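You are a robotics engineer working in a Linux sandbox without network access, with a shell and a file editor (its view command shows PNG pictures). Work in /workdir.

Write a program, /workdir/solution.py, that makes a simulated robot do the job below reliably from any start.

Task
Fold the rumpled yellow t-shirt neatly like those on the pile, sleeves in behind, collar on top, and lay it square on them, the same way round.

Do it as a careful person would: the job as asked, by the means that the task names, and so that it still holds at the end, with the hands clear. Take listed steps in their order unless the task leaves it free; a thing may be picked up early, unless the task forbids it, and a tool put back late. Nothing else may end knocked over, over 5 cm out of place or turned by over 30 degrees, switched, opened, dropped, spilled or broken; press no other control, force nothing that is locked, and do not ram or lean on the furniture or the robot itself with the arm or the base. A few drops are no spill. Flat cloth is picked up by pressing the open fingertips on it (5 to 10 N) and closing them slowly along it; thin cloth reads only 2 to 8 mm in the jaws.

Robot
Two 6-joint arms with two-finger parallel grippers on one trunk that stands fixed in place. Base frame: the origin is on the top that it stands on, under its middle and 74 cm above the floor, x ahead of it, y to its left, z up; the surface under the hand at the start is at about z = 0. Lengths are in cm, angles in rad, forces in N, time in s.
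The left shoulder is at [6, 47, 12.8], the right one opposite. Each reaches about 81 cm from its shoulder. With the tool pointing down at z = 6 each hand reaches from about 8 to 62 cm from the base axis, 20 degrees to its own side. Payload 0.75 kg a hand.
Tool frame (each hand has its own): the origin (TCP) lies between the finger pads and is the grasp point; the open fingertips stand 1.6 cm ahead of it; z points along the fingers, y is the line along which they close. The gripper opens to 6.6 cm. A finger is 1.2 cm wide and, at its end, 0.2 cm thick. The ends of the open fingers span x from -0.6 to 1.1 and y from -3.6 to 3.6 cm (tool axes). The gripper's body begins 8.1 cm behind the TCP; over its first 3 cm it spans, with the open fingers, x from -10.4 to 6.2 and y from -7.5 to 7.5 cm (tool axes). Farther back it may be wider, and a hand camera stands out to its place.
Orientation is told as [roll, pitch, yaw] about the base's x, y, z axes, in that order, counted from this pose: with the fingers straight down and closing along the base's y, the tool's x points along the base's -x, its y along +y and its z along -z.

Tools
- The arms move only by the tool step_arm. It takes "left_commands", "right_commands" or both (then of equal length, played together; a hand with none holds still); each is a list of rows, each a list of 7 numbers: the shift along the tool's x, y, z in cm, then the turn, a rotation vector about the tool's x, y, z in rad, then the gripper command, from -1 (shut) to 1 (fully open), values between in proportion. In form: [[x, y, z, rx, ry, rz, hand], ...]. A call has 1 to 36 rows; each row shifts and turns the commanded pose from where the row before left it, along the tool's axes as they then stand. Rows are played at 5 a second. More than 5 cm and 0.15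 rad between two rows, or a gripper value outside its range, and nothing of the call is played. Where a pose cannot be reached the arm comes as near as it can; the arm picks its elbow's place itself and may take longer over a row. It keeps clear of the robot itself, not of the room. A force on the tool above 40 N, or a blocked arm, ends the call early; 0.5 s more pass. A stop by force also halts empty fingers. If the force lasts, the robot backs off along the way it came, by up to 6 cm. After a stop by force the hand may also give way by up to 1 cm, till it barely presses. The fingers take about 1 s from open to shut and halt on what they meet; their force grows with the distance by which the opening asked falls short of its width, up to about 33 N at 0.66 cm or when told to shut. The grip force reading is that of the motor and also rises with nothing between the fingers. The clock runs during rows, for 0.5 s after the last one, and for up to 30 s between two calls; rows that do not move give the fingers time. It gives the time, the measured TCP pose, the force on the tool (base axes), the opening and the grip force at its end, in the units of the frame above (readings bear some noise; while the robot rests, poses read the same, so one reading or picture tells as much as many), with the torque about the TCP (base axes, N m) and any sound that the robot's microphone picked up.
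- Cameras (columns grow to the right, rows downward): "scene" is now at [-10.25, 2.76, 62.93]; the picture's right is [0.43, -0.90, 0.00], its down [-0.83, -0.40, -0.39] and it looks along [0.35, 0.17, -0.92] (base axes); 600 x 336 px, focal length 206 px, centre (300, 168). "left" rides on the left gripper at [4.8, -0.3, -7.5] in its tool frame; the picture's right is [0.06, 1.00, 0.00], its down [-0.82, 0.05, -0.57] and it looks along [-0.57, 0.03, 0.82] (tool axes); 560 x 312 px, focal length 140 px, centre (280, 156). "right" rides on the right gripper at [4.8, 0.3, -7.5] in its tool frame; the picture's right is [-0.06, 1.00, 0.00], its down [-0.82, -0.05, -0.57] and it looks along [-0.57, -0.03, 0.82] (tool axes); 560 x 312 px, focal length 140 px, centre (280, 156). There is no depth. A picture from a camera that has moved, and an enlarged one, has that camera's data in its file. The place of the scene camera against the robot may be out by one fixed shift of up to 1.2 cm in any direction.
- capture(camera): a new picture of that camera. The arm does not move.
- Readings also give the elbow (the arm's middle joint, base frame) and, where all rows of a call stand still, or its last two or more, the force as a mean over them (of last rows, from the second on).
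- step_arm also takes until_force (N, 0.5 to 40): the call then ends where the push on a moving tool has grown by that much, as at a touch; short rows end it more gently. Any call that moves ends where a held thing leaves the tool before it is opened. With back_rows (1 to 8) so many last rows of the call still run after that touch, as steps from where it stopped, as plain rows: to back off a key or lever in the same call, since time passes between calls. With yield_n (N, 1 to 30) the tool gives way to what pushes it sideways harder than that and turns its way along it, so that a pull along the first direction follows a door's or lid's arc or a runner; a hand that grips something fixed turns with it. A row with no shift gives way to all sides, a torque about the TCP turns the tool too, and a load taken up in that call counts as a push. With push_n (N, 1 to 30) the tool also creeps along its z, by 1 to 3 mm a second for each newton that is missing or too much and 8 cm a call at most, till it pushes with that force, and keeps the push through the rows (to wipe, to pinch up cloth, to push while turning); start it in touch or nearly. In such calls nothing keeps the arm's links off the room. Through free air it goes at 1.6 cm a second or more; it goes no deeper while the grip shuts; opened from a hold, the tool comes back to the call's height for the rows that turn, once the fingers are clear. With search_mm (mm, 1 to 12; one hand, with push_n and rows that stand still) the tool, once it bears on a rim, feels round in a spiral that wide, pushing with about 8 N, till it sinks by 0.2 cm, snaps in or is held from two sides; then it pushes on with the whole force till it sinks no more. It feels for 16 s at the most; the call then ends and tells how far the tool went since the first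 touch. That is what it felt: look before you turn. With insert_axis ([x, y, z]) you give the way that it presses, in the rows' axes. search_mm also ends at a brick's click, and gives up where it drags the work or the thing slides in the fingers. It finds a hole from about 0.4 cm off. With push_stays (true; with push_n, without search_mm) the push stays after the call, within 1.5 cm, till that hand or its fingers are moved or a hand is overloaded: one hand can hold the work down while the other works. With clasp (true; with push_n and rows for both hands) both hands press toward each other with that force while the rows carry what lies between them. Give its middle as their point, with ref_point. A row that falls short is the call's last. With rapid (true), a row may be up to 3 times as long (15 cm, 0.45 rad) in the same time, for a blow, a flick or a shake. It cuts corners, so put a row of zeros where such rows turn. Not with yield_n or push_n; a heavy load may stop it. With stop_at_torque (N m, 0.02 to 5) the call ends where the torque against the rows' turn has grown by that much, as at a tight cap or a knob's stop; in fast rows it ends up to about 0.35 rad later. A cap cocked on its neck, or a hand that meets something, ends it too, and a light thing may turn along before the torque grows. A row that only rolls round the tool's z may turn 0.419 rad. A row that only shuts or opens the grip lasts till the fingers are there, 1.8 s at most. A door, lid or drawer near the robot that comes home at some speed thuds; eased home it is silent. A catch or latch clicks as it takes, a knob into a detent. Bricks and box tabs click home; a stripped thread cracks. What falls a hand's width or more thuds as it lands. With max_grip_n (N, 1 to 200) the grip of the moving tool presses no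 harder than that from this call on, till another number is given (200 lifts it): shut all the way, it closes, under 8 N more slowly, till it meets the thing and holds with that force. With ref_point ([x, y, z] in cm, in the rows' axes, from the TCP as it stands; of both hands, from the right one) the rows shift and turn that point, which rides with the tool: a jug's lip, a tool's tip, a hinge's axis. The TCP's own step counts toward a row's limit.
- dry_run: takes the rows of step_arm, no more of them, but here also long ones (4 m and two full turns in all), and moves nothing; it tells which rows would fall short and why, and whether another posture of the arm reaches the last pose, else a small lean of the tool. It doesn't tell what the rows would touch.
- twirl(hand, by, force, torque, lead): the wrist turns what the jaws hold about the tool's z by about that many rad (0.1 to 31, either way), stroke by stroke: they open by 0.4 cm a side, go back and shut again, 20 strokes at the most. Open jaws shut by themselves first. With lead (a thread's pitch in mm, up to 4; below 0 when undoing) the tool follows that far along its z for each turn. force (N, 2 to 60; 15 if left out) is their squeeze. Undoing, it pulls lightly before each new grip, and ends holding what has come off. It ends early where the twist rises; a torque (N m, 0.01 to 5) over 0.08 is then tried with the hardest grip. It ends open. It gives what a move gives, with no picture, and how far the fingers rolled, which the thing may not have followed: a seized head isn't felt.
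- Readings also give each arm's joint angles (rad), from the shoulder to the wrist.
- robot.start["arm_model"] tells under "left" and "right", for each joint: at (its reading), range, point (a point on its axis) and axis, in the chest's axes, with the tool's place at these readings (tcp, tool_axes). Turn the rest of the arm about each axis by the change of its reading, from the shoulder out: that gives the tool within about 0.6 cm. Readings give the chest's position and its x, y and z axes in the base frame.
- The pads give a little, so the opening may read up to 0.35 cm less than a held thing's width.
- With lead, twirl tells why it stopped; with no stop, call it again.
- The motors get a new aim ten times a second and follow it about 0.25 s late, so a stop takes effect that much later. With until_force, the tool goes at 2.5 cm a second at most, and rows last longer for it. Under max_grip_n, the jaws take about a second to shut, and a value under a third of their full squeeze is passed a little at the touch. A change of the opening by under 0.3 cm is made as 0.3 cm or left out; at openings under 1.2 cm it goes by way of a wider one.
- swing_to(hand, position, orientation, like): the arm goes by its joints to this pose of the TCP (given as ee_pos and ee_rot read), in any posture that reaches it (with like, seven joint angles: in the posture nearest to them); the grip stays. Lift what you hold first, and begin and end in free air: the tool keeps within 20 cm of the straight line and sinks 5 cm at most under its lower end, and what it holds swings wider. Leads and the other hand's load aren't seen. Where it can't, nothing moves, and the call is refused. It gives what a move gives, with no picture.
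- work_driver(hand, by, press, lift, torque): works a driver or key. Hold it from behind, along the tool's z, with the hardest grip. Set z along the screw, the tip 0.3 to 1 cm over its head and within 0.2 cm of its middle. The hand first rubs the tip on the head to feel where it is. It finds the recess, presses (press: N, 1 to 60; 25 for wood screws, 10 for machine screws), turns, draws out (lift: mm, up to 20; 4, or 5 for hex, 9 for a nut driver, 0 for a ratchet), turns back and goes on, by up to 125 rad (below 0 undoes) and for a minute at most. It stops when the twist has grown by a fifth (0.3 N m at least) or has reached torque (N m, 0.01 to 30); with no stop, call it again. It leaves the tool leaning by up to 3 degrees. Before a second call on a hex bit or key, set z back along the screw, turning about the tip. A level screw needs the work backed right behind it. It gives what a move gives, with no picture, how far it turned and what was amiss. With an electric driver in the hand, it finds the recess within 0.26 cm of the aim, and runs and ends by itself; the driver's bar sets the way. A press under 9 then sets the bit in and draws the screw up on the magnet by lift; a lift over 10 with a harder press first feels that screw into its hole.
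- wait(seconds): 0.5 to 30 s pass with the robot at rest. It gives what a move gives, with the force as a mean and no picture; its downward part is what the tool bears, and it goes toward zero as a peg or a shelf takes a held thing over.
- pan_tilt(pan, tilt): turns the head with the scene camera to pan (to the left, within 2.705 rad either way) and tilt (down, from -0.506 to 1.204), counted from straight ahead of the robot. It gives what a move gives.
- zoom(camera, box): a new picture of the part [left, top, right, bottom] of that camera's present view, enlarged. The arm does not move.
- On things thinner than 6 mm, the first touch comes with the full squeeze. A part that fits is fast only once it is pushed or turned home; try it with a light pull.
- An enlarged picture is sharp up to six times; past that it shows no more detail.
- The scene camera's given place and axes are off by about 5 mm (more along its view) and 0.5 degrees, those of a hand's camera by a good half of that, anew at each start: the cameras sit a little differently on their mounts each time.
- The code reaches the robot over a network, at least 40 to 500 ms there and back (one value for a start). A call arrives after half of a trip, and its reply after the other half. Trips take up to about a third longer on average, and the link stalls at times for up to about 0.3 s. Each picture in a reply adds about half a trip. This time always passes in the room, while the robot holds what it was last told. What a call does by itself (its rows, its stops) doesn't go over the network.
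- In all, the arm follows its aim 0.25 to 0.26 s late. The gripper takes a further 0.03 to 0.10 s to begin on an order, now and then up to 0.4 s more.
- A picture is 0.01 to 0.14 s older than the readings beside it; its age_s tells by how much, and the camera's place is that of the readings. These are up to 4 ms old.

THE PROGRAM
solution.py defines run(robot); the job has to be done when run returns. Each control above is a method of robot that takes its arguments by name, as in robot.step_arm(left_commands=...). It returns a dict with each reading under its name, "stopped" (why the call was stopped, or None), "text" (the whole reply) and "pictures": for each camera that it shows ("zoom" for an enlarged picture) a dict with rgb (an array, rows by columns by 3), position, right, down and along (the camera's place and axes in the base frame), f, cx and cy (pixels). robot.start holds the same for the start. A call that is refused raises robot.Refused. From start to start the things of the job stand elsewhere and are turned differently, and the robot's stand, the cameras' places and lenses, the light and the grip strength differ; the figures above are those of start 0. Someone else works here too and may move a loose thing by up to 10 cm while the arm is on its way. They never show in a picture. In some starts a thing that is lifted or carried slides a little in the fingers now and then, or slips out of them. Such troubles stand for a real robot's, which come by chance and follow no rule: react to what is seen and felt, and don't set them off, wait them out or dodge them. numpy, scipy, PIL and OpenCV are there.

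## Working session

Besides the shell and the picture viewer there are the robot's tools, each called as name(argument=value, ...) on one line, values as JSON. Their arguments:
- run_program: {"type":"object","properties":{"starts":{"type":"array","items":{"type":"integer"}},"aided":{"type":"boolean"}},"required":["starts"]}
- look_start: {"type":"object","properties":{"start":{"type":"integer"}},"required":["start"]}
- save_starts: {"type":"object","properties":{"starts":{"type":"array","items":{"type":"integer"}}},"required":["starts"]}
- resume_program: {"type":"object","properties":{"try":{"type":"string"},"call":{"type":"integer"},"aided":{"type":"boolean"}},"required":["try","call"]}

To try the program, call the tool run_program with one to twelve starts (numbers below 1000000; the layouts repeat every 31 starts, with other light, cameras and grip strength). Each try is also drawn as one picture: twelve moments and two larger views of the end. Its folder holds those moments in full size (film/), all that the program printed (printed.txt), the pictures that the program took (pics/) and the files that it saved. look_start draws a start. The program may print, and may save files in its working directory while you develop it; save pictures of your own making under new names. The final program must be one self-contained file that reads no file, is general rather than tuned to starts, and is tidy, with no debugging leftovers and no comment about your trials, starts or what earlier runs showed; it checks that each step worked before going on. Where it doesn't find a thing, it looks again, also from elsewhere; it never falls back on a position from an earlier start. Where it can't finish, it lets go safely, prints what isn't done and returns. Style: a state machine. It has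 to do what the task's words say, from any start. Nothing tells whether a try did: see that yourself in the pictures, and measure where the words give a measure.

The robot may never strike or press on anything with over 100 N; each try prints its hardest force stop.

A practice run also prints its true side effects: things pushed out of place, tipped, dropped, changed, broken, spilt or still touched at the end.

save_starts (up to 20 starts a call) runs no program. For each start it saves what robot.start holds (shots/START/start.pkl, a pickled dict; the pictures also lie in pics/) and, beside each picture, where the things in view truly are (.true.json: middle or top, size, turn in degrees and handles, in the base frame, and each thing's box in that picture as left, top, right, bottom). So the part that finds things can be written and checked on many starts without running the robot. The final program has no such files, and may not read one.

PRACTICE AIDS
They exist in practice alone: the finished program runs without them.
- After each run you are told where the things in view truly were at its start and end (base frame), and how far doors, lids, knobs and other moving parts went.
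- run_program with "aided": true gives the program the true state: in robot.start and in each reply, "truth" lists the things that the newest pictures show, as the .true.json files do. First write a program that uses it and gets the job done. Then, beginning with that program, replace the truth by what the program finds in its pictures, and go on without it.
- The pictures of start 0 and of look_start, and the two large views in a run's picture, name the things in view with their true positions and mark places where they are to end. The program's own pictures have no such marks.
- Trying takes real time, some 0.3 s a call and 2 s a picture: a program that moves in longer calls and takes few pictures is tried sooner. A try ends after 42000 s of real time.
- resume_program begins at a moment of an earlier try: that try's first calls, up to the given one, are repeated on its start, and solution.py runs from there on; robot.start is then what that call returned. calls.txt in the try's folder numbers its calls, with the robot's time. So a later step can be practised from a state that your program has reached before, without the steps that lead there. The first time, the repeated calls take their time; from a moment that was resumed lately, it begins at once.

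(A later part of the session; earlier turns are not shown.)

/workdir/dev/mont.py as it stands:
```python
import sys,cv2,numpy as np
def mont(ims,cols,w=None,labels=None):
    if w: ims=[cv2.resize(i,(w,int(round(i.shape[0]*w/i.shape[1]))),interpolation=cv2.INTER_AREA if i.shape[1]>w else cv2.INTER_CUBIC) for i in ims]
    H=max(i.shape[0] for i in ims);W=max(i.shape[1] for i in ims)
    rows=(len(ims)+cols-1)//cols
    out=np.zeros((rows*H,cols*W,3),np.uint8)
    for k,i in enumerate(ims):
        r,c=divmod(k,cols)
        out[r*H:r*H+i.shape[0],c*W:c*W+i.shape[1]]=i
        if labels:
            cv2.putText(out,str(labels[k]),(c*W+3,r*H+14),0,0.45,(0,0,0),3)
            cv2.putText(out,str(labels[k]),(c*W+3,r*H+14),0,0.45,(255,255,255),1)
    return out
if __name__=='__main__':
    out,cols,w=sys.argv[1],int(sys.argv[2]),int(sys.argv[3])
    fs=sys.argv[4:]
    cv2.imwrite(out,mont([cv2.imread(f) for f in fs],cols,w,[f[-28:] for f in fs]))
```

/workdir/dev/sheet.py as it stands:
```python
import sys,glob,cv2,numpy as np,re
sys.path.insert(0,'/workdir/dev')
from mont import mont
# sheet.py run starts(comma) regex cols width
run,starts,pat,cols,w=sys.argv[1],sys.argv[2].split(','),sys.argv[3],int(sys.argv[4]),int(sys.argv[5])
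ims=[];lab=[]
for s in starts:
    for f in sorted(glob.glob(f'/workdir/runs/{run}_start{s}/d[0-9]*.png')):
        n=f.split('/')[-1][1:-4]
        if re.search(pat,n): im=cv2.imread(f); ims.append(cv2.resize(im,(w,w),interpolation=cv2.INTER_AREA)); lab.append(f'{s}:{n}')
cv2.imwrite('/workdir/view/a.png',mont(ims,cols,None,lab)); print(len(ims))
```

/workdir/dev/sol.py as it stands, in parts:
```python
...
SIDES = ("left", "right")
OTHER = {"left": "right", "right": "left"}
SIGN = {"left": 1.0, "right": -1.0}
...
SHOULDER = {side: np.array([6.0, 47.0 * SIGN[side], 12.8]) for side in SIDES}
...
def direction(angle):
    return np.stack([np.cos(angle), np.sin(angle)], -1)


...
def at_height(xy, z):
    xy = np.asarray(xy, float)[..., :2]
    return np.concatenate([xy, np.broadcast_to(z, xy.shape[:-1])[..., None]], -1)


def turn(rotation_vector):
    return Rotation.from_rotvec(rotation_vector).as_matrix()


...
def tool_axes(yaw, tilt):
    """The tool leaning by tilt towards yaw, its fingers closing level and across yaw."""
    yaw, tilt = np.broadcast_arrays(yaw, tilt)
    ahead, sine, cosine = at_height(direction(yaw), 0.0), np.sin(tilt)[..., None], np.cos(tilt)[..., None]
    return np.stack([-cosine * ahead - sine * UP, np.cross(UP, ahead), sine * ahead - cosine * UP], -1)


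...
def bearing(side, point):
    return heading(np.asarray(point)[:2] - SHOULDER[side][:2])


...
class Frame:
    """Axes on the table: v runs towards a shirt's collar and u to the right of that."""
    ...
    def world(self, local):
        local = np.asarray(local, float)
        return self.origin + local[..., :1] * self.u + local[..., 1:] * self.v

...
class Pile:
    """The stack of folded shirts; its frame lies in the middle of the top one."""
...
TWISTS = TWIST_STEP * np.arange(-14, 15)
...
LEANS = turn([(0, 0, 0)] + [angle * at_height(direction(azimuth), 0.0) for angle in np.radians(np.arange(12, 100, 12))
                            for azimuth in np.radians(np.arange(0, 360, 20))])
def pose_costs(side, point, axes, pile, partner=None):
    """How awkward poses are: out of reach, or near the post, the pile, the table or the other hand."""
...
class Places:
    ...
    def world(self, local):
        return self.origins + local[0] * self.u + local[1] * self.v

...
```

View /workdir/view/a.png

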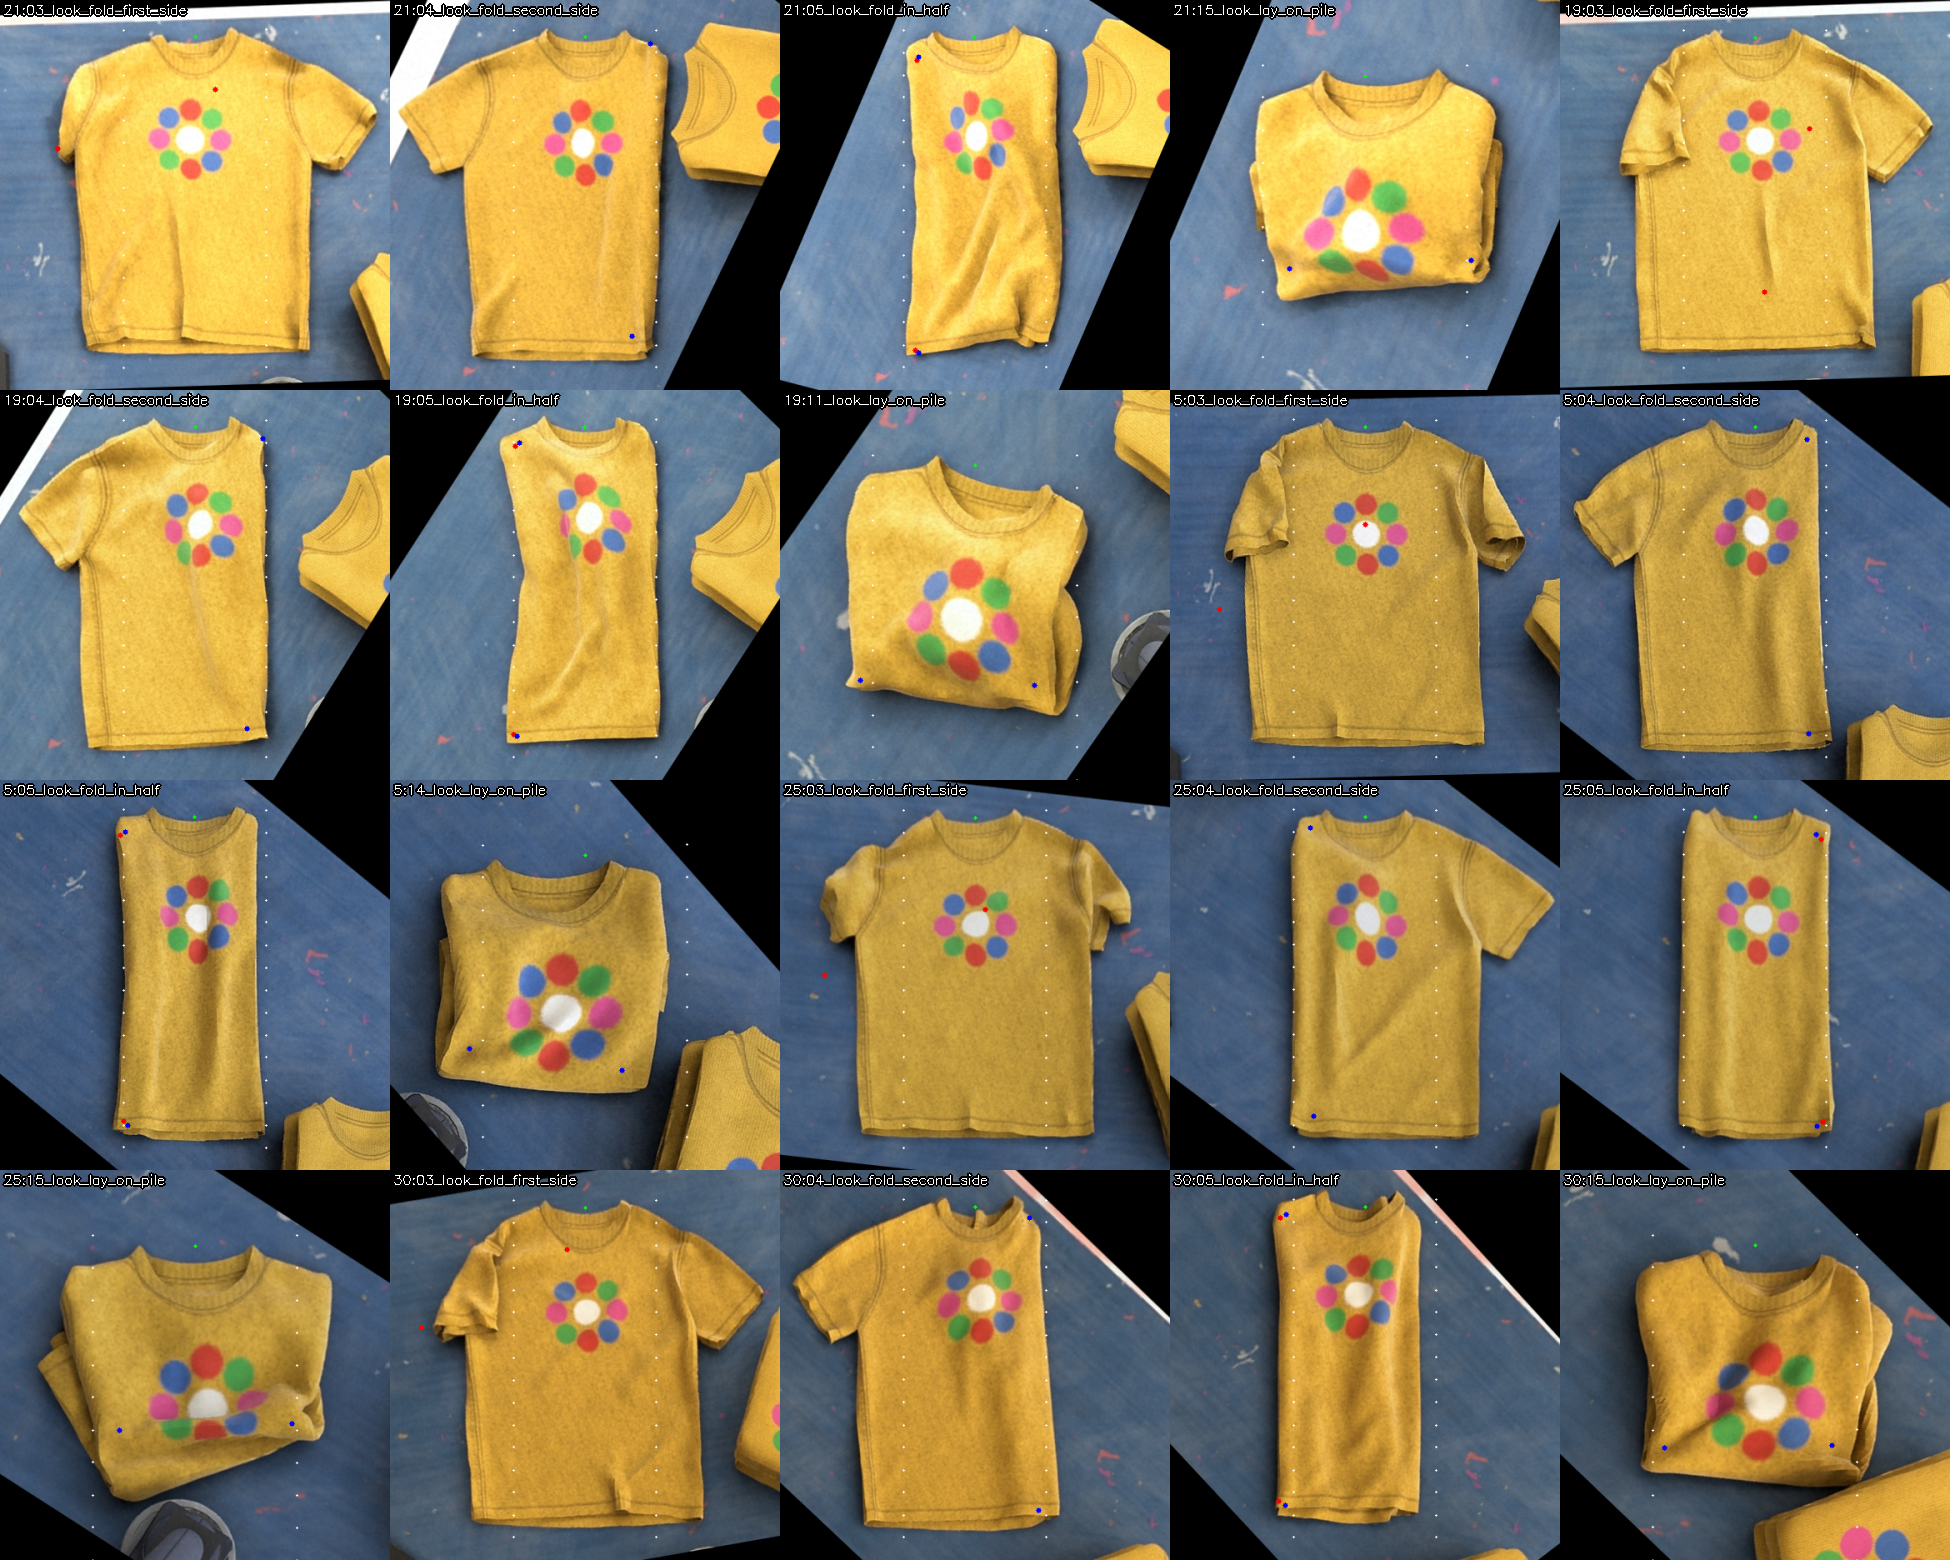

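```bash
cd /workdir; python - <<'E'
import cv2,sys,glob
sys.path.insert(0,'dev')
from mont import mont
L={21:[12,13,14,15],5:[10,11,12,14],19:[8,9,10,11]}
ims=[];lab=[]
for s,ks in L.items():
    for k in ks:
        f=glob.glob(f'runs/015_start{s}/d{k:02d}_*')[0]; ims.append(cv2.resize(cv2.imread(f),(480,480),interpolation=cv2.INTER_CUBIC)); lab.append(f'{s}:{k}')
cv2.imwrite('view/a.png',mont(ims,4,None,lab))
E
ls runs/015_start21 runs/015_start21/film | head -70; grep -A12 'FOLD_IN_HALF' runs/015_start21/log.txt | cut -c1-260
```

```text
runs/015_start21:
calls.txt
d01_look_shake_out.png
d02_look_lay_by_shoulders.png
d03_look_fold_first_side.png
d04_look_fold_second_side.png
d05_look_fold_in_half.png
d06_grip_left.png
d07_grip_right.png
d08_grip_left.png
d09_grip_right.png
d10_grip_left.png
d11_grip_right.png
d12_held.png
d13_held.png
d14_held.png
d15_look_lay_on_pile.png
d16_grip_left.png
d17_grip_right.png
d18_grip_left.png
d19_grip_right.png
d20_grip_left.png
d21_grip_right.png
d22_held.png
d23_held.png
d24_held_left.png
d25_held_right.png
d26_held.png
d27_held.png
d28_end.png
d29_setback.png
film
film.png
log.txt
pics
printed.txt
solution.py
times.txt

runs/015_start21/film:
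00_0s.png
01_19s.png
02_34s.png
03_59s.png
04_78s.png
05_89s.png
06_115s.png
07_135s.png
08_168s.png
09_209s.png
10_241s.png
11_265s.png
[76] 147s/5734 FOLD_IN_HALF
   plan [0.0] 3.4 [] {'l': [(23, 5), (23, 48), (23, 12)], 'r': [(-167, 5), (-167, 12), (-167, 24)]} 0.2s
     press l r=55 tilt=5 z3.1 F4>z0.3 F10>z0.3 F10 e[0.1 0. ] W0.28>z2.3 F-5>z3.8 F-5>z3.1 F2>z0.3 F12>z0.2 F12 e[0.1 0.1] W0.34>z2.5 F-4>z3.9 F-5>z3.1 F3>z0.3 F11>z0.3 F13 e[ 0.2 -0.1] W0.32 31s
     press r r=45 tilt=5 z3.1 F3>z0.3 F6>z0.2 F11 e[-0.2  0.1] W0.30>z3.2 F-4>z4.7 F-4>z3.3 F3>z0.3 F8>z0.2 F13 e[0.2 0.3] W0.50>z0.2 F13 e[0.2 0.3] W0.50>z0.2 F14 e[0.2 0.3] W0.50>z0.2 F14 e[0.2 0.3] W0.50>z0.2 F12 e[0.2 0.3] W0.50>z0.2 F12 e[0.2 0.3] W0.50 3
     carry [97] 182s/7337 l [41.8 -9.7  9.6] lag[-0.4  0.  -2.4] w0.31 q[0.9 0.7 1.2 0.4 0.6 1.1] | r [ 27.1 -16.2  11.7] lag[ 0.1  0.1 -0.3] w0.50 q[ 1.  -0.   1.9 -0.1  1.1 -2.3]
     carry [100] 186s/7527 l [30.6 17.1  8.8] lag[ 0.2 -0.2 -0.2] w0.31 q[0.8 0.2 1.8 0.2 1.2 1.1] | r [16.  10.5  8.3] lag[ 0.8 -0.3 -0.7] w0.49 q[ 1.4  0.6  1.3  0.1  0.9 -2. ]
     carry [102] 189s/7566 l [28.3 22.5  2. ] lag[ 0.2 -0.1  0.3] w0.31 q[0.7 0.2 2.1 0.2 1.  1. ] | r [13.1 15.2  1. ] lag[ 0.8 -0.9 -1.1] w0.49 q[ 1.5  0.8  1.  -0.2  0.9 -1.8]
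     laid [103] 189s/7575 l err[0.1 0.2 0.5] w0.31 | r err[ 0.1 -0.6 -0.5] w0.49
[109] 198s/7641 look area 409 print 53 | folded (1, -1) len 19.9 top 0.4 hem(r 0.10 s 0.09) side-1(10.5..7.7 r 0.46 b 0.5) side1(12.7..9.9 r 0.28 b 0.2) print [  0.1 -14.4] wr 4
[109] 198s/7641 LAY_ON_PILE
   plan [0.0] 2.2 [] {'l': [(-157, 25), (-73, 60), (-73, 24)], 'r': [(23, 25), (107, 48), (107, 24)]} 0.3s
     press l r=50 tilt=25 z3.3 F4>z0.5 F6>z0.4 F16>z0.5 F12 e[-0.4  0.3] W0.14>z2.7 F-5>z4.1 F-4>z3.1 F2>z0.4 F2>z0.3 F13>z0.3 F17 e[0.4 0.2] W0.82>z2.4 F-6>z3.9 F-5>z3.2 F2>z0.6 F3>z0.3 F14>z0.3 F14 e[-0.2 -0. ] W0.53 38s
     press r r=49 tilt=25 z3.5 F2>z0.3 F6>z0.3 F18>z0.3 F10 e[-0.4  0.1] W0.00>z2.9 F-5>z4.3 F-5>z3.1 F1>z0.7 F4>z0.5 F11>z0.5 F15 e[0.2 1. ] W0.00>z2.4 F-4>z3.8 F-5>z3.1 F1>z0.8 F6>z0.6 F15>z0.5 F12 e[0.1 0.9] W0.38 38s
```

View /workdir/view/a.png

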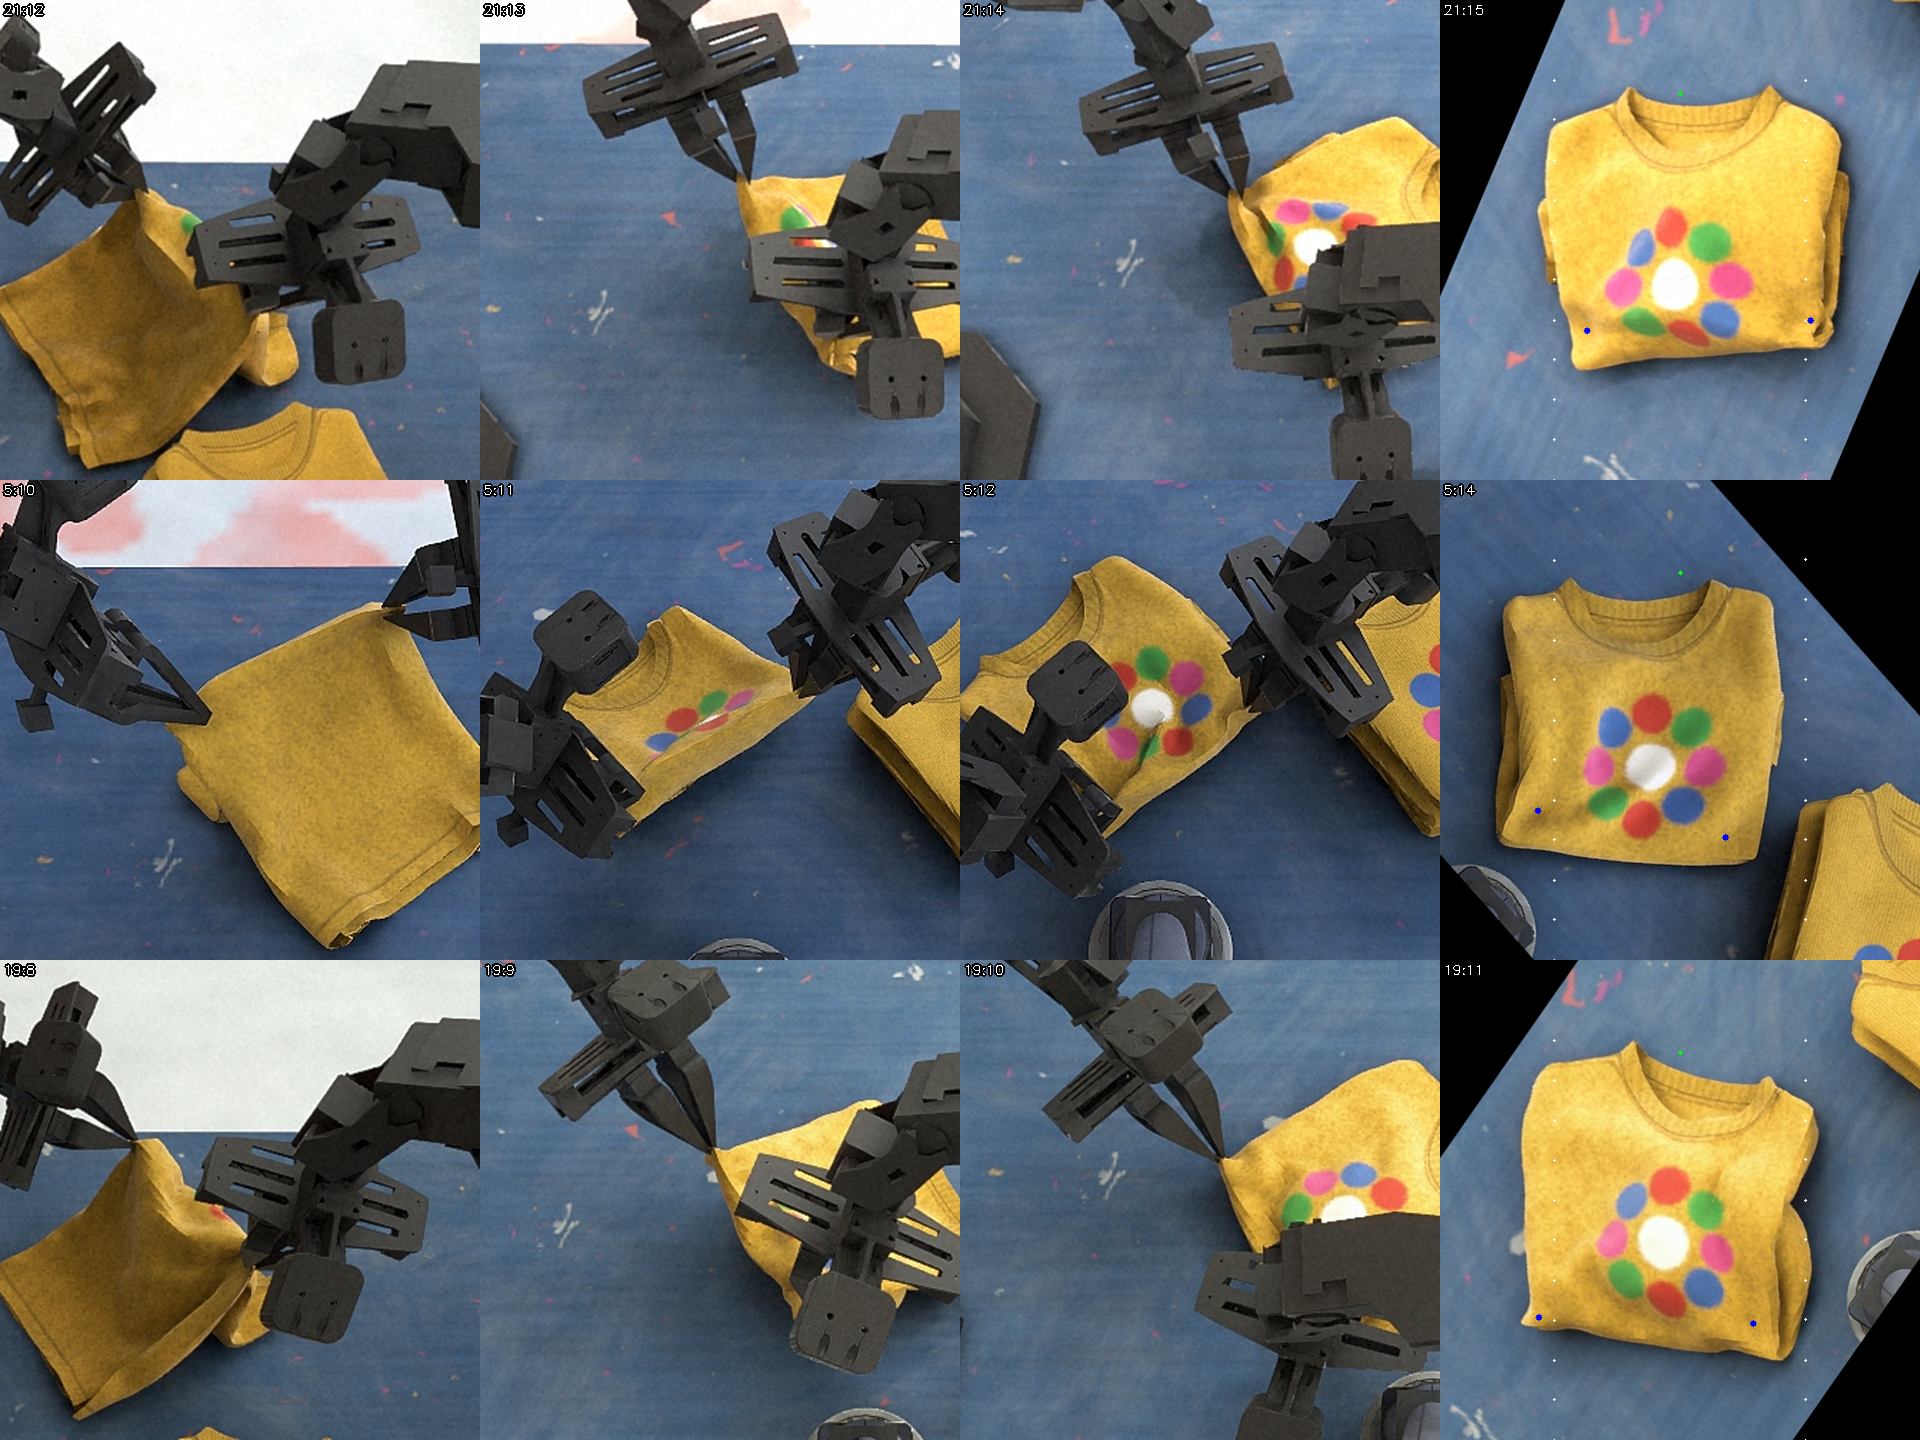

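```bash
cd /workdir; for s in 25 9 24 4 5 14 30 21 12 15 19 13; do echo == $s; grep 'folded (' runs/015_start$s/log.txt | grep -v 'folded ()' | sed 's/look area//; s/hem(/(/' | cut -c1-210; done; python dev/sheet.py 015 4,24,30,25 'look_fold_in|look_lay_on|held.png' 7 280
```

```text
== 25
[74] 136s/5971  1153 print 62 | folded (-1,) len 42.6 top 1.0 (r 0.05 s -0.00) side-1(9.7..9.6 r 0.12 b 0.3) side1(15.4..15.3 r 0.06 b 0.1) print [  0.4 -13.5] wr 40
[87] 160s/6647  843 print 64 | folded (-1, 1) len 42.8 top 1.0 (r 0.15 s -0.01) side-1(9.6..10.2 r 0.07 b 0.1) side1(9.5..10.2 r 0.14 b 0.4) print [  0.1 -13.6] wr 11
[123] 210s/7835  471 print 51 | folded (-1, 1) len 21.7 top -0.2 (r 0.18 s 0.35) side-1(13.0..10.1 r 1.02 b 2.0) side1(12.5..9.5 r 0.56 b 0.4) print [  1.  -14.4] wr 22
== 9
[78] 138s/5844  1209 print 63 | folded (-1,) len 42.6 top 1.5 (r 0.12 s 0.05) side-1(9.7..13.9 r 0.17 b 0.4) side1(15.1..15.3 r 0.17 b 0.1) print [ -0.7 -14. ] wr 88
[91] 161s/6463  820 print 62 | folded (-1, 1) len 42.9 top 1.9 (r 0.24 s 0.17) side-1(8.5..10.2 r 0.10 b 0.2) side1(8.9..10.6 r 0.37 b 0.7) print [  0.2 -13.2] wr 56
[128] 207s/7696  457 print 61 | folded (-1, 1) len 20.4 top 1.5 (r 0.16 s -0.01) side-1(13.3..9.0 r 0.19 b 0.5) side1(10.4..6.3 r 0.14 b 0.2) print [ -2.  -14.3] wr 16
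== 24
== 4
== 5
[69] 129s/6082  1126 print 65 | folded (1,) len 43.1 top 1.3 (r 0.13 s 0.00) side-1(16.9..15.0 r 0.04 b 0.1) side1(8.3..9.3 r 0.15 b 0.5) print [  0.2 -13.8] wr 23
[82] 154s/6721  790 print 62 | folded (1, -1) len 43.0 top 1.2 (r 0.13 s -0.01) side-1(9.6..10.1 r 0.38 b 0.9) side1(8.0..8.5 r 0.15 b 0.4) print [  0.7 -13.5] wr 44
[113] 201s/7864  406 print 60 | folded (1, -1) len 21.8 top -0.7 (r 0.11 s -0.05) side-1(13.1..15.1 r 0.16 b 0.2) side1(7.2..9.2 r 0.17 b 0.3) print [ -2.3 -14.2] wr 9
== 14
== 30
[63] 129s/5442  1168 print 60 | folded (1,) len 42.9 top 1.8 (r 0.16 s -0.03) side-1(17.4..15.0 r 0.10 b 0.1) side1(8.7..11.5 r 0.09 b 0.3) print [  0.5 -12.5] wr 9
[76] 157s/6307  812 print 58 | folded (1, -1) len 41.9 top 2.3 (r 0.39 s 0.06) side-1(11.6..11.7 r 0.18 b 0.6) side1(7.2..7.3 r 0.10 b 0.3) print [ -0.8 -11.7] wr 40
[109] 214s/7925  425 print 52 | folded (1, -1) len 21.8 top -0.5 (r 0.03 s -0.11) side-1(10.9..8.4 r 0.28 b 0.5) side1(12.0..9.6 r 0.59 b 0.8) print [  0.8 -14.4] wr 27
== 21
[62] 120s/4903  1166 print 57 | folded (1,) len 43.1 top 1.0 (r 0.07 s -0.01) side-1(17.8..14.9 r 0.19 b 0.5) side1(11.1..9.1 r 0.11 b 0.1) print [ -0.4 -14. ] wr 2
[76] 147s/5734  807 print 51 | folded (1, -1) len 41.1 top 1.4 (r 0.40 s 0.16) side-1(8.5..8.3 r 0.36 b 0.8) side1(11.6..11.3 r 0.35 b 0.3) print [  0.4 -13.2] wr 31
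[109] 198s/7641  409 print 53 | folded (1, -1) len 19.9 top 0.4 (r 0.10 s 0.09) side-1(10.5..7.7 r 0.46 b 0.5) side1(12.7..9.9 r 0.28 b 0.2) print [  0.1 -14.4] wr 4
== 12
== 15
== 19
[63] 123s/5204  1121 print 58 | folded (1,) len 42.6 top 1.5 (r 0.14 s 0.05) side-1(15.9..15.2 r 0.14 b 0.1) side1(9.2..9.7 r 0.16 b 0.2) print [  0.7 -12.9] wr 0
[77] 151s/6015  808 print 52 | folded (1, -1) len 41.7 top 1.2 (r 0.04 s 0.04) side-1(9.2..9.7 r 0.82 b 1.9) side1(9.5..10.0 r 0.14 b 0.2) print [  1.1 -12.1] wr 0
[96] 182s/6994  433 print 55 | folded (1, -1) len 22.1 top 0.8 (r 0.14 s -0.12) side-1(11.8..10.6 r 0.13 b 0.2) side1(10.1..8.8 r 0.46 b 0.4) print [ -0.5 -14.4] wr 8
== 13
4
```

View /workdir/view/a.png

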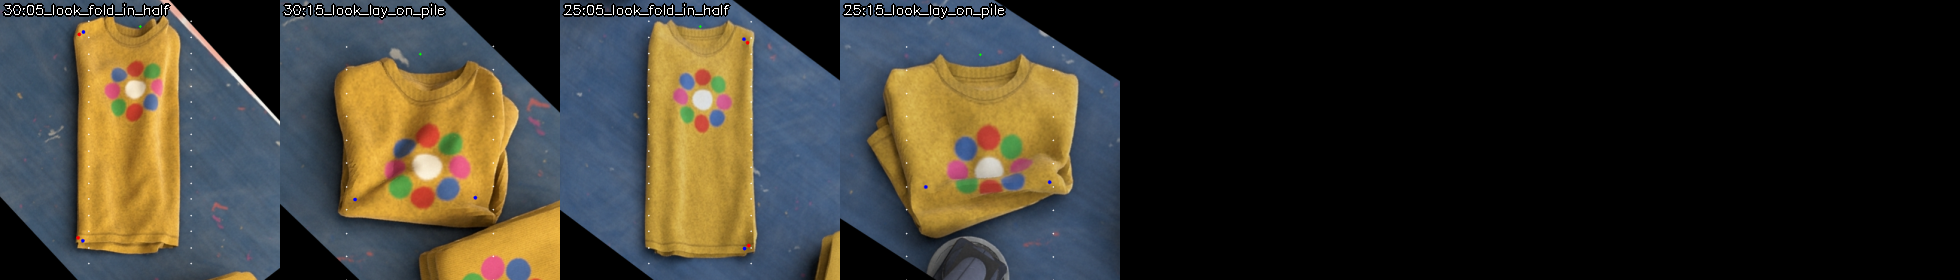

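```bash
cd /workdir; for d in runs/013_start*; do echo $d $(ls $d | grep '^d[0-9]' | tail -9 | tr '\n' ' '); done; python dev/sheet.py 015 9 'look_fold_in|look_lay_on|held.png' 7 280
```

```text
runs/013_start1 d01_look_shake_out.png
runs/013_start14 d01_look_shake_out.png
runs/013_start16 d01_look_shake_out.png d02_setback.png d03_look_shake_out.png d04_look_lay_by_shoulders.png
runs/013_start18 d01_look_shake_out.png d02_look_lay_by_shoulders.png d03_look_shake_out.png d04_look_give_up.png
runs/013_start24 d01_look_shake_out.png d02_setback.png d03_look_shake_out.png d04_look_lay_by_shoulders.png d05_look_fold_first_side.png d06_look_fold_second_side.png
runs/013_start25 d03_look_fold_first_side.png d04_look_fold_second_side.png d05_look_lay_on_pile.png d06_above.png d07_above_left.png d08_above_right.png d09_onpile.png d10_end.png d11_side.png
runs/013_start28 d01_look_shake_out.png d02_setback.png d03_look_shake_out.png d04_look_shake_out.png d05_look_give_up.png
runs/013_start3 d01_look_shake_out.png d02_look_shake_out.png d03_setback.png d04_look_shake_out.png
runs/013_start30 d01_look_shake_out.png
runs/013_start4 d01_look_shake_out.png
runs/013_start5 d01_look_shake_out.png
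runs/013_start9 d01_look_shake_out.png d02_look_lay_by_shoulders.png d03_setback.png d04_look_lay_by_shoulders.png d05_look_fold_first_side.png d06_look_fold_second_side.png d07_look_lay_on_pile.png
2
```

```bash
cd /workdir; python dev/sheet.py 013 25 '^0[5-9]|^1' 4 440; cp view/a.png view/b.png; python dev/sheet.py 015 9 'look_fold_in|look_lay_on|held.png' 7 400
```

```text
7
2
```

View /workdir/view/b.png

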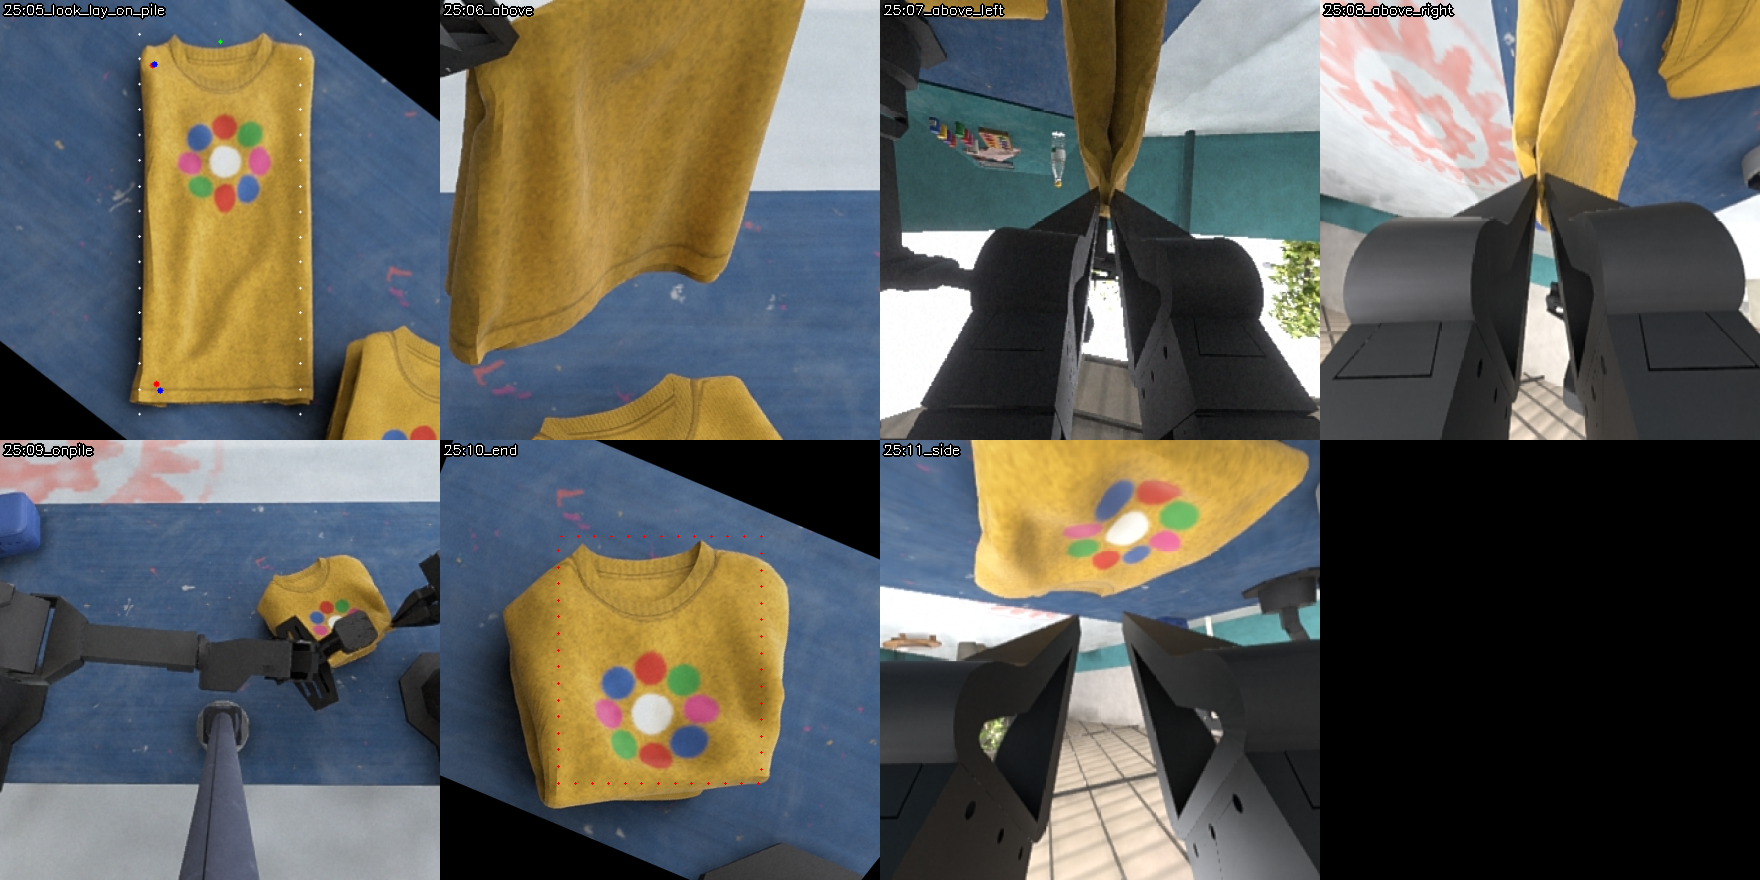

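View /workdir/view/a.png

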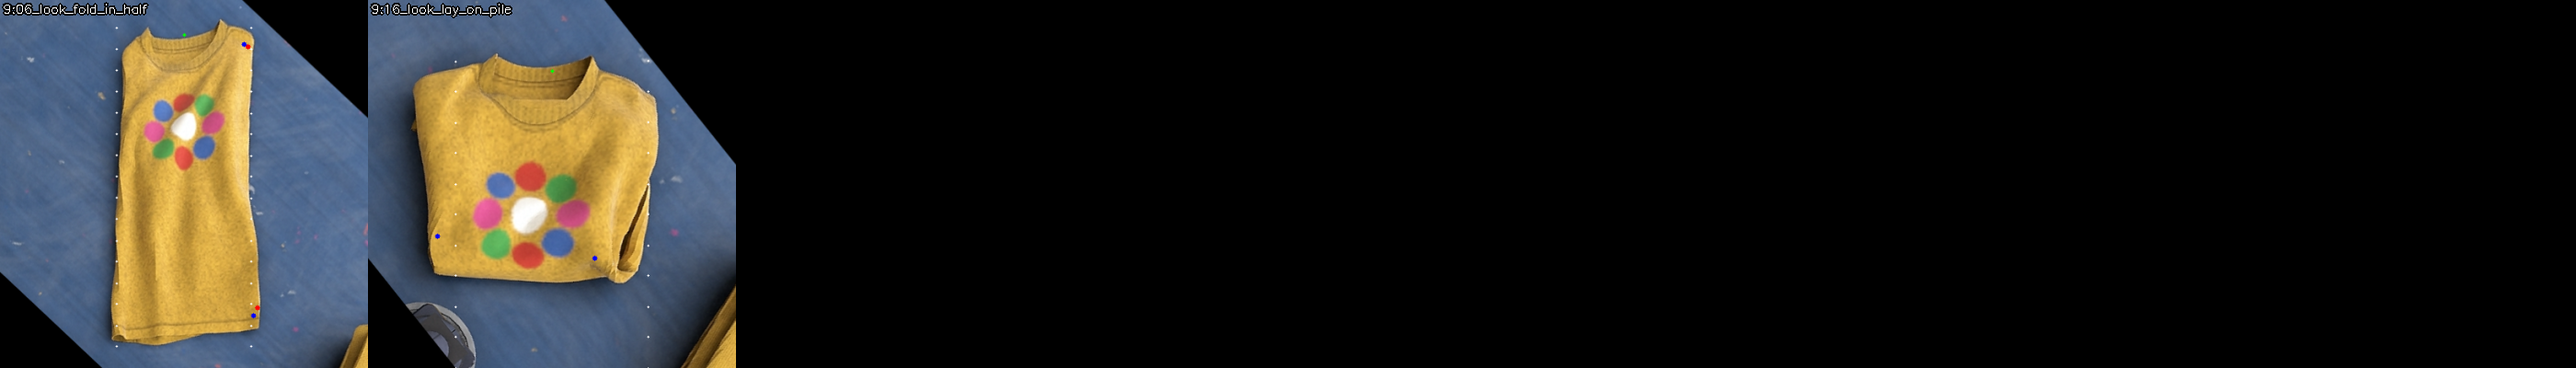

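```bash
cd /workdir; ls shots | head -40 | tr '\n' ' '; ls dev; cat dev/t_floor.py | head -40; python - <<'E'
import json,glob,math,numpy as np
for s in range(31):
    fs=glob.glob(f'shots/{s}/pics/*scene*.true.json')
    if not fs: print(s,'none'); continue
    T=json.load(open(fs[0]))
    if s==0: print(json.dumps(T)[:1500])
E
```

```text
0 1 10 11 12 13 14 15 16 17 18 19 2 20 21 22 23 24 25 26 27 28 29 3 30 4 5 6 7 8 9 __pycache__
build.py
corr.pkl
devsol.py
draw.py
ed.py
exp7.py
exp8.py
exp9.py
fake.py
fits007.pkl
fk.py
layer.py
layouts.py
lib.py
looks.py
mkset.py
mont.py
puppet.py
set007.pkl
set010.pkl
sheet.py
sol.py
spy.py
t_cal.py
t_collar.py
t_fit.py
t_floor.py
t_show.py
t_tab.py
tipcal.py
variants.py
import sys,time; sys.path.insert(0,'/workdir/dev')
from fake import *
def top(view,ppc=3.4):
    xs=np.arange(70,-25,-1/ppc); ys=np.arange(62,-62,-1/ppc); P=np.stack(np.meshgrid(xs,ys,indexing='ij'),-1)
    return view.sample(view.rgb,at_height(P,0.))[...,::-1].copy(),P,(lambda p:np.round(np.stack([(62-np.asarray(p)[...,1])*ppc,(70-np.asarray(p)[...,0])*ppc],-1)).astype(np.int32))
def setup(s):
    e=Eyes(Fake(s)); e.capture(); e.find_pile(); e.table=Table(e.overview); return e,Survey(e)
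if __name__=='__main__':
    ims=[]
    for s in map(int,sys.argv[1].split(',')):
        t0=time.time(); e,sv=setup(s); im,P,px=top(e.overview); c=sampled(sv.floor.firm,P); im=(im*.8).astype(np.uint8); im[c>6]=(im[c>6]*.6+(0,0,50)).astype(np.uint8)
        cv2.polylines(im,[px(e.pile.corners()[:4,:2])],True,(0,0,255),1); cv2.line(im,tuple(px(e.pile.frame.origin)),tuple(px(e.pile.frame.world((0,11)))),(0,0,255),2)
        first='left' if e.pile.frame.origin[1]<0 else 'right'
        w=min((1,-1),key=lambda w:sv.diagonal(first,w)[0]); c3,D=sv.diagonal(first,w); L=DIAGONAL.local(resampled(OUTLINE,.5)); L=np.stack([w*L[:,0],np.minimum(L[:,1],0)],-1); cv2.polylines(im,[px(D.world(L))],True,(255,0,255),1)
        h=min(SIDES,key=lambda h:pair_cost({k:D.world(DIAGONAL.local(v)*(w,1)) for k,v in across(SHOULDER_SPOT,h).items()})+sv.sheet(SHOULDER_SPOT,h)[0])
        c2,G=sv.sheet(SHOULDER_SPOT,h); cv2.polylines(im,[px(G.world(OUTLINE))],True,(255,255,0),1)
        k=min(sv.strips,key=lambda k:sv.strips[k][0]+pair_cost({a:G.world(b) for a,b in fold_spots(*k).items()})); cst,F=sv.strips[k]; O=resampled(OUTLINE,.5); O[:,0]=k[0]*np.minimum(k[0]*O[:,0],9.45); cv2.polylines(im,[px(F.world(O))],True,(0,255,0),1)
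        c4,T=sv.trail(first); cv2.line(im,tuple(px(T.origin)),tuple(px(T.world((0,-48)))),(255,255,255),1)
        for q in SHOULDER.values(): cv2.circle(im,tuple(px(q)),4,(255,255,255),-1)
        cv2.putText(im,f'{s} strip {k[0]}{k[1][0]} {cst:.0f} sheet +{c2-cst:.0f} diag{w} +{c3-c2:.0f} trail +{c4-c3:.0f} {time.time()-t0:.1f}s',(5,15),0,.45,(255,255,255),1); ims.append(im)
    while len(ims)%3: ims.append(ims[0]*0)
    cv2.imwrite('/workdir/view/a.png',np.vstack([np.hstack(ims[i:i+3]) for i in range(0,len(ims),3)]))
{"time_s": 0.0, "things": [{"name": "yellow t-shirt", "centre": [21.8, 18.7, 2.6], "corners": [[31.1, 9.0, 0.7], [25.9, 29.4, 0.8], [10.9, 23.0, 0.5], [15.0, 11.3, 3.1]], "top_z": 7.3, "own_corners": [[23.5, 18.0, 0.1], [20.5, 23.9, 0.1], [18.6, 27.7, 0.5], [27.9, 11.0, 0.1]], "lies_open": 0.24, "neck": [22.5, 30.2, 0.1], "box": [257, 115, 335, 167]}, {"name": "water bottle", "centre": [53.0, -75.0, 10.7], "size": [6.4, 6.4, 21.3], "yaw": -78.0, "tilt": 0, "foot_top_z": [0.0, 21.3], "box": [589, 165, 600, 184]}, {"name": "folded yellow t-shirt", "centre": [23.4, -9.1, 5.2], "size": [18.9, 22.9, 2.1], "yaw": -91.0, "tilt": 0, "foot_top_z": [4.2, 6.2], "box": [344, 130, 418, 206]}, {"name": "folded yellow t-shirt", "centre": [24.1, -8.6, 3.1], "size": [18.9, 22.9, 2.1], "yaw": -89.0, "tilt": 0, "foot_top_z": [1.8, 4.3], "box": [342, 132, 394, 206]}]}
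```

```bash
cd /workdir; cat > dev/piles.py <<'E'
import json,glob,math,numpy as np
PILES={}
for s in range(31):
    T=json.load(open(glob.glob(f'/workdir/shots/{s}/pics/*scene*.true.json')[0]))['things']
    p=max((t for t in T if t['name'].startswith('folded')),key=lambda t:t['centre'][2]); PILES[s]=(p['centre'][0],p['centre'][1],(p['yaw']+90+180)%360-180)
E
python - <<'E'
import sys; sys.path.insert(0,'/workdir/dev')
from sol import *
from piles import PILES
np.set_printoptions(precision=0,suppress=True)
for s,(x,y,a) in sorted(PILES.items(),key=lambda k:k[1][0]):
    F=Frame((x,y),math.radians(a)); P=Pile(F); g=1 if F.v[0]>0 else -1
    o=''
    for v,h in ((8,48),(5,45),(-13,25),(6.5,8)):
        pts={side:at_height(F.world((-g*SIGN[side]*7,v)),h) for side in SIDES}
        o+=' | '
        for side in SIDES:
            ax=LEANS@tool_axes((bearing(side,pts[side])+TWISTS)[:,None],0.); extra=turn([(np.radians(q)*at_height(direction(z),0.)) for q in (105,115) for z in np.radians(np.arange(0,360,20))])@tool_axes((bearing(side,pts[side])+TWISTS)[:,None],0.)
            c=min(pose_costs(side,pts[side],k,P,pts[OTHER[side]]).min() for k in (ax,extra))
            o+='%3.0f/%-5.1f'%(np.linalg.norm(pts[side]-SHOULDER[side]),min(c,999))
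    print('%2d %5.1f %5.1f %4.0f'%(s,x,y,a),o)
E
```

```text
Traceback (most recent call last):
  File "<stdin>", line 3, in <module>
  File "/workdir/dev/piles.py", line 5, in <module>
    p=max((t for t in T if t['name'].startswith('folded')),key=lambda t:t['centre'][2]); PILES[s]=(p['centre'][0],p['centre'][1],(p['yaw']+90+180)%360-180)
ValueError: max() iterable argument is empty
```

```bash
cd /workdir; cat dev/layouts.py | head -20; cat dev/fake.py | head -50
```

```text
import json,numpy as np,cv2,sys
sys.path.insert(0,'/workdir/dev')
from lib import *
def layout(s):
    T={}
    for c in ('scene','left','right'):
        for th in json.load(open(f'/workdir/shots/{s}/pics/000_{c}.true.json'))['things']: T[th['name']+str(round(th['centre'][2]))]=th
    p=[t for t in T.values() if t['name'].startswith('folded')]
    pile=(p[0]['centre'][:2],p[0]['yaw']) if p else ([2.0,21.5],75.)
    far={1:35,3:40,10:40,18:35,23:40}.get(s)
    box=None
    if far is None:
        b=[t for t in T.values() if t['name'].startswith('lunch')]; w=[t for t in T.values() if t['name'].startswith('water')]
        box=np.array(b[0]['centre'][:2]) if b else np.array(w[0]['centre'][:2])+[0,142] if w else np.array([53,52.])
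        far=round(box[0])+12
    return pile,far,box
def clearance(s,P):
    (pc,yaw),far,box=layout(s)
    def rect(c,a,h):
        d=P-np.array(c); l=np.stack([d@[np.cos(a),np.sin(a)],d@[-np.sin(a),np.cos(a)]],-1); q=np.abs(l)-h
# kinematic stand-in robot for smoke tests: replays given pictures
import sys,pickle,numpy as np,cv2,json,glob; sys.path.insert(0,'/workdir/dev')
from sol import *
def scene(s):
    f=glob.glob(f'/workdir/runs/006_start{s}/D.pkl')
    if f: return pickle.load(open(f[0],'rb'))['scene']
    f=f'/workdir/scenes/{s}.png'; d=json.load(open(f[:-4]+'.json')); d['rgb']=cv2.imread(f)[...,::-1].copy(); return d
class Fake:
    class Refused(Exception): pass
    def __init__(S,s):
        S.start=pickle.load(open(f'/workdir/shots/{s}/start.pkl','rb')); S.P=scene(s); S.R={k:v for k,v in S.start.items() if k not in('pictures','text')}; S.t=0
    def out(S,**k): return {**S.R,'time':S.t,'stopped':None,'text':'time',**k}
    def pan_tilt(S,pan,tilt): return S.out()
    def wait(S,seconds): return S.out()
    def swing_to(S,hand,position,orientation,like=None): S.R[hand+'_ee_pos']=position; S.R[hand+'_ee_rot']=orientation; return S.out()
    def capture(S,camera): return S.out(pictures={camera:dict(S.P)})
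    def zoom(S,camera,box):
        p=dict(S.P); k=min(600/(box[2]-box[0]),336/(box[3]-box[1])); c=np.array([box[0]+box[2],box[1]+box[3]])/2; t=np.array([300,168])-k*c
        p['rgb']=cv2.warpAffine(p['rgb'],np.array([[k,0,t[0]],[0,k,t[1]]]),(600,336)); p['f']*=k; p['cx']=p['cx']*k+t[0]; p['cy']=p['cy']*k+t[1]
        return S.out(pictures={'zoom':p})
    def step_arm(S,**k):
        for s in SIDES:
            rows=k.get(s+'_commands')
            if not rows: continue
            assert len(rows)<=36
            p=np.array(S.R[s+'_ee_pos'],float); R=Rotation.from_euler('xyz',S.R[s+'_ee_rot']).as_matrix()@TOOL_DOWN
            for r in rows:
                assert np.linalg.norm(r[:3])<=5 and np.linalg.norm(r[3:6])<=.15 and -1<=r[6]<=1,r
                p=p+R@r[:3]; R=R@turn(r[3:6]); sp=arm_posture(s,p+R@FINGERTIP,R)[0]; assert sp<59.8,(s,p,sp)
            S.R[s+'_ee_pos']=p.tolist(); S.R[s+'_ee_rot']=Rotation.from_matrix(R@TOOL_DOWN).as_euler('xyz').tolist(); S.R[s+'_grip_width']=max(.3,(rows[-1][6]+1)*3.3); n=len(rows)
        S.t+=n*.2+.7; return S.out()
if __name__=='__main__':
    import devsol as D,os,time
    for s in sys.argv[1].split(','):
        os.makedirs(f'/workdir/runs/fake_start{s}',exist_ok=True); os.chdir(f'/workdir/runs/fake_start{s}'); os.system('rm -f d*.png')
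        V={**D.BASE,'verbose':0,**eval(sys.argv[2] if len(sys.argv)>2 else '{}')}; p=D.Puppet(Fake(int(s)),False,V); j=D.Dev(p,V,p); print('=====',s); j.run()
```

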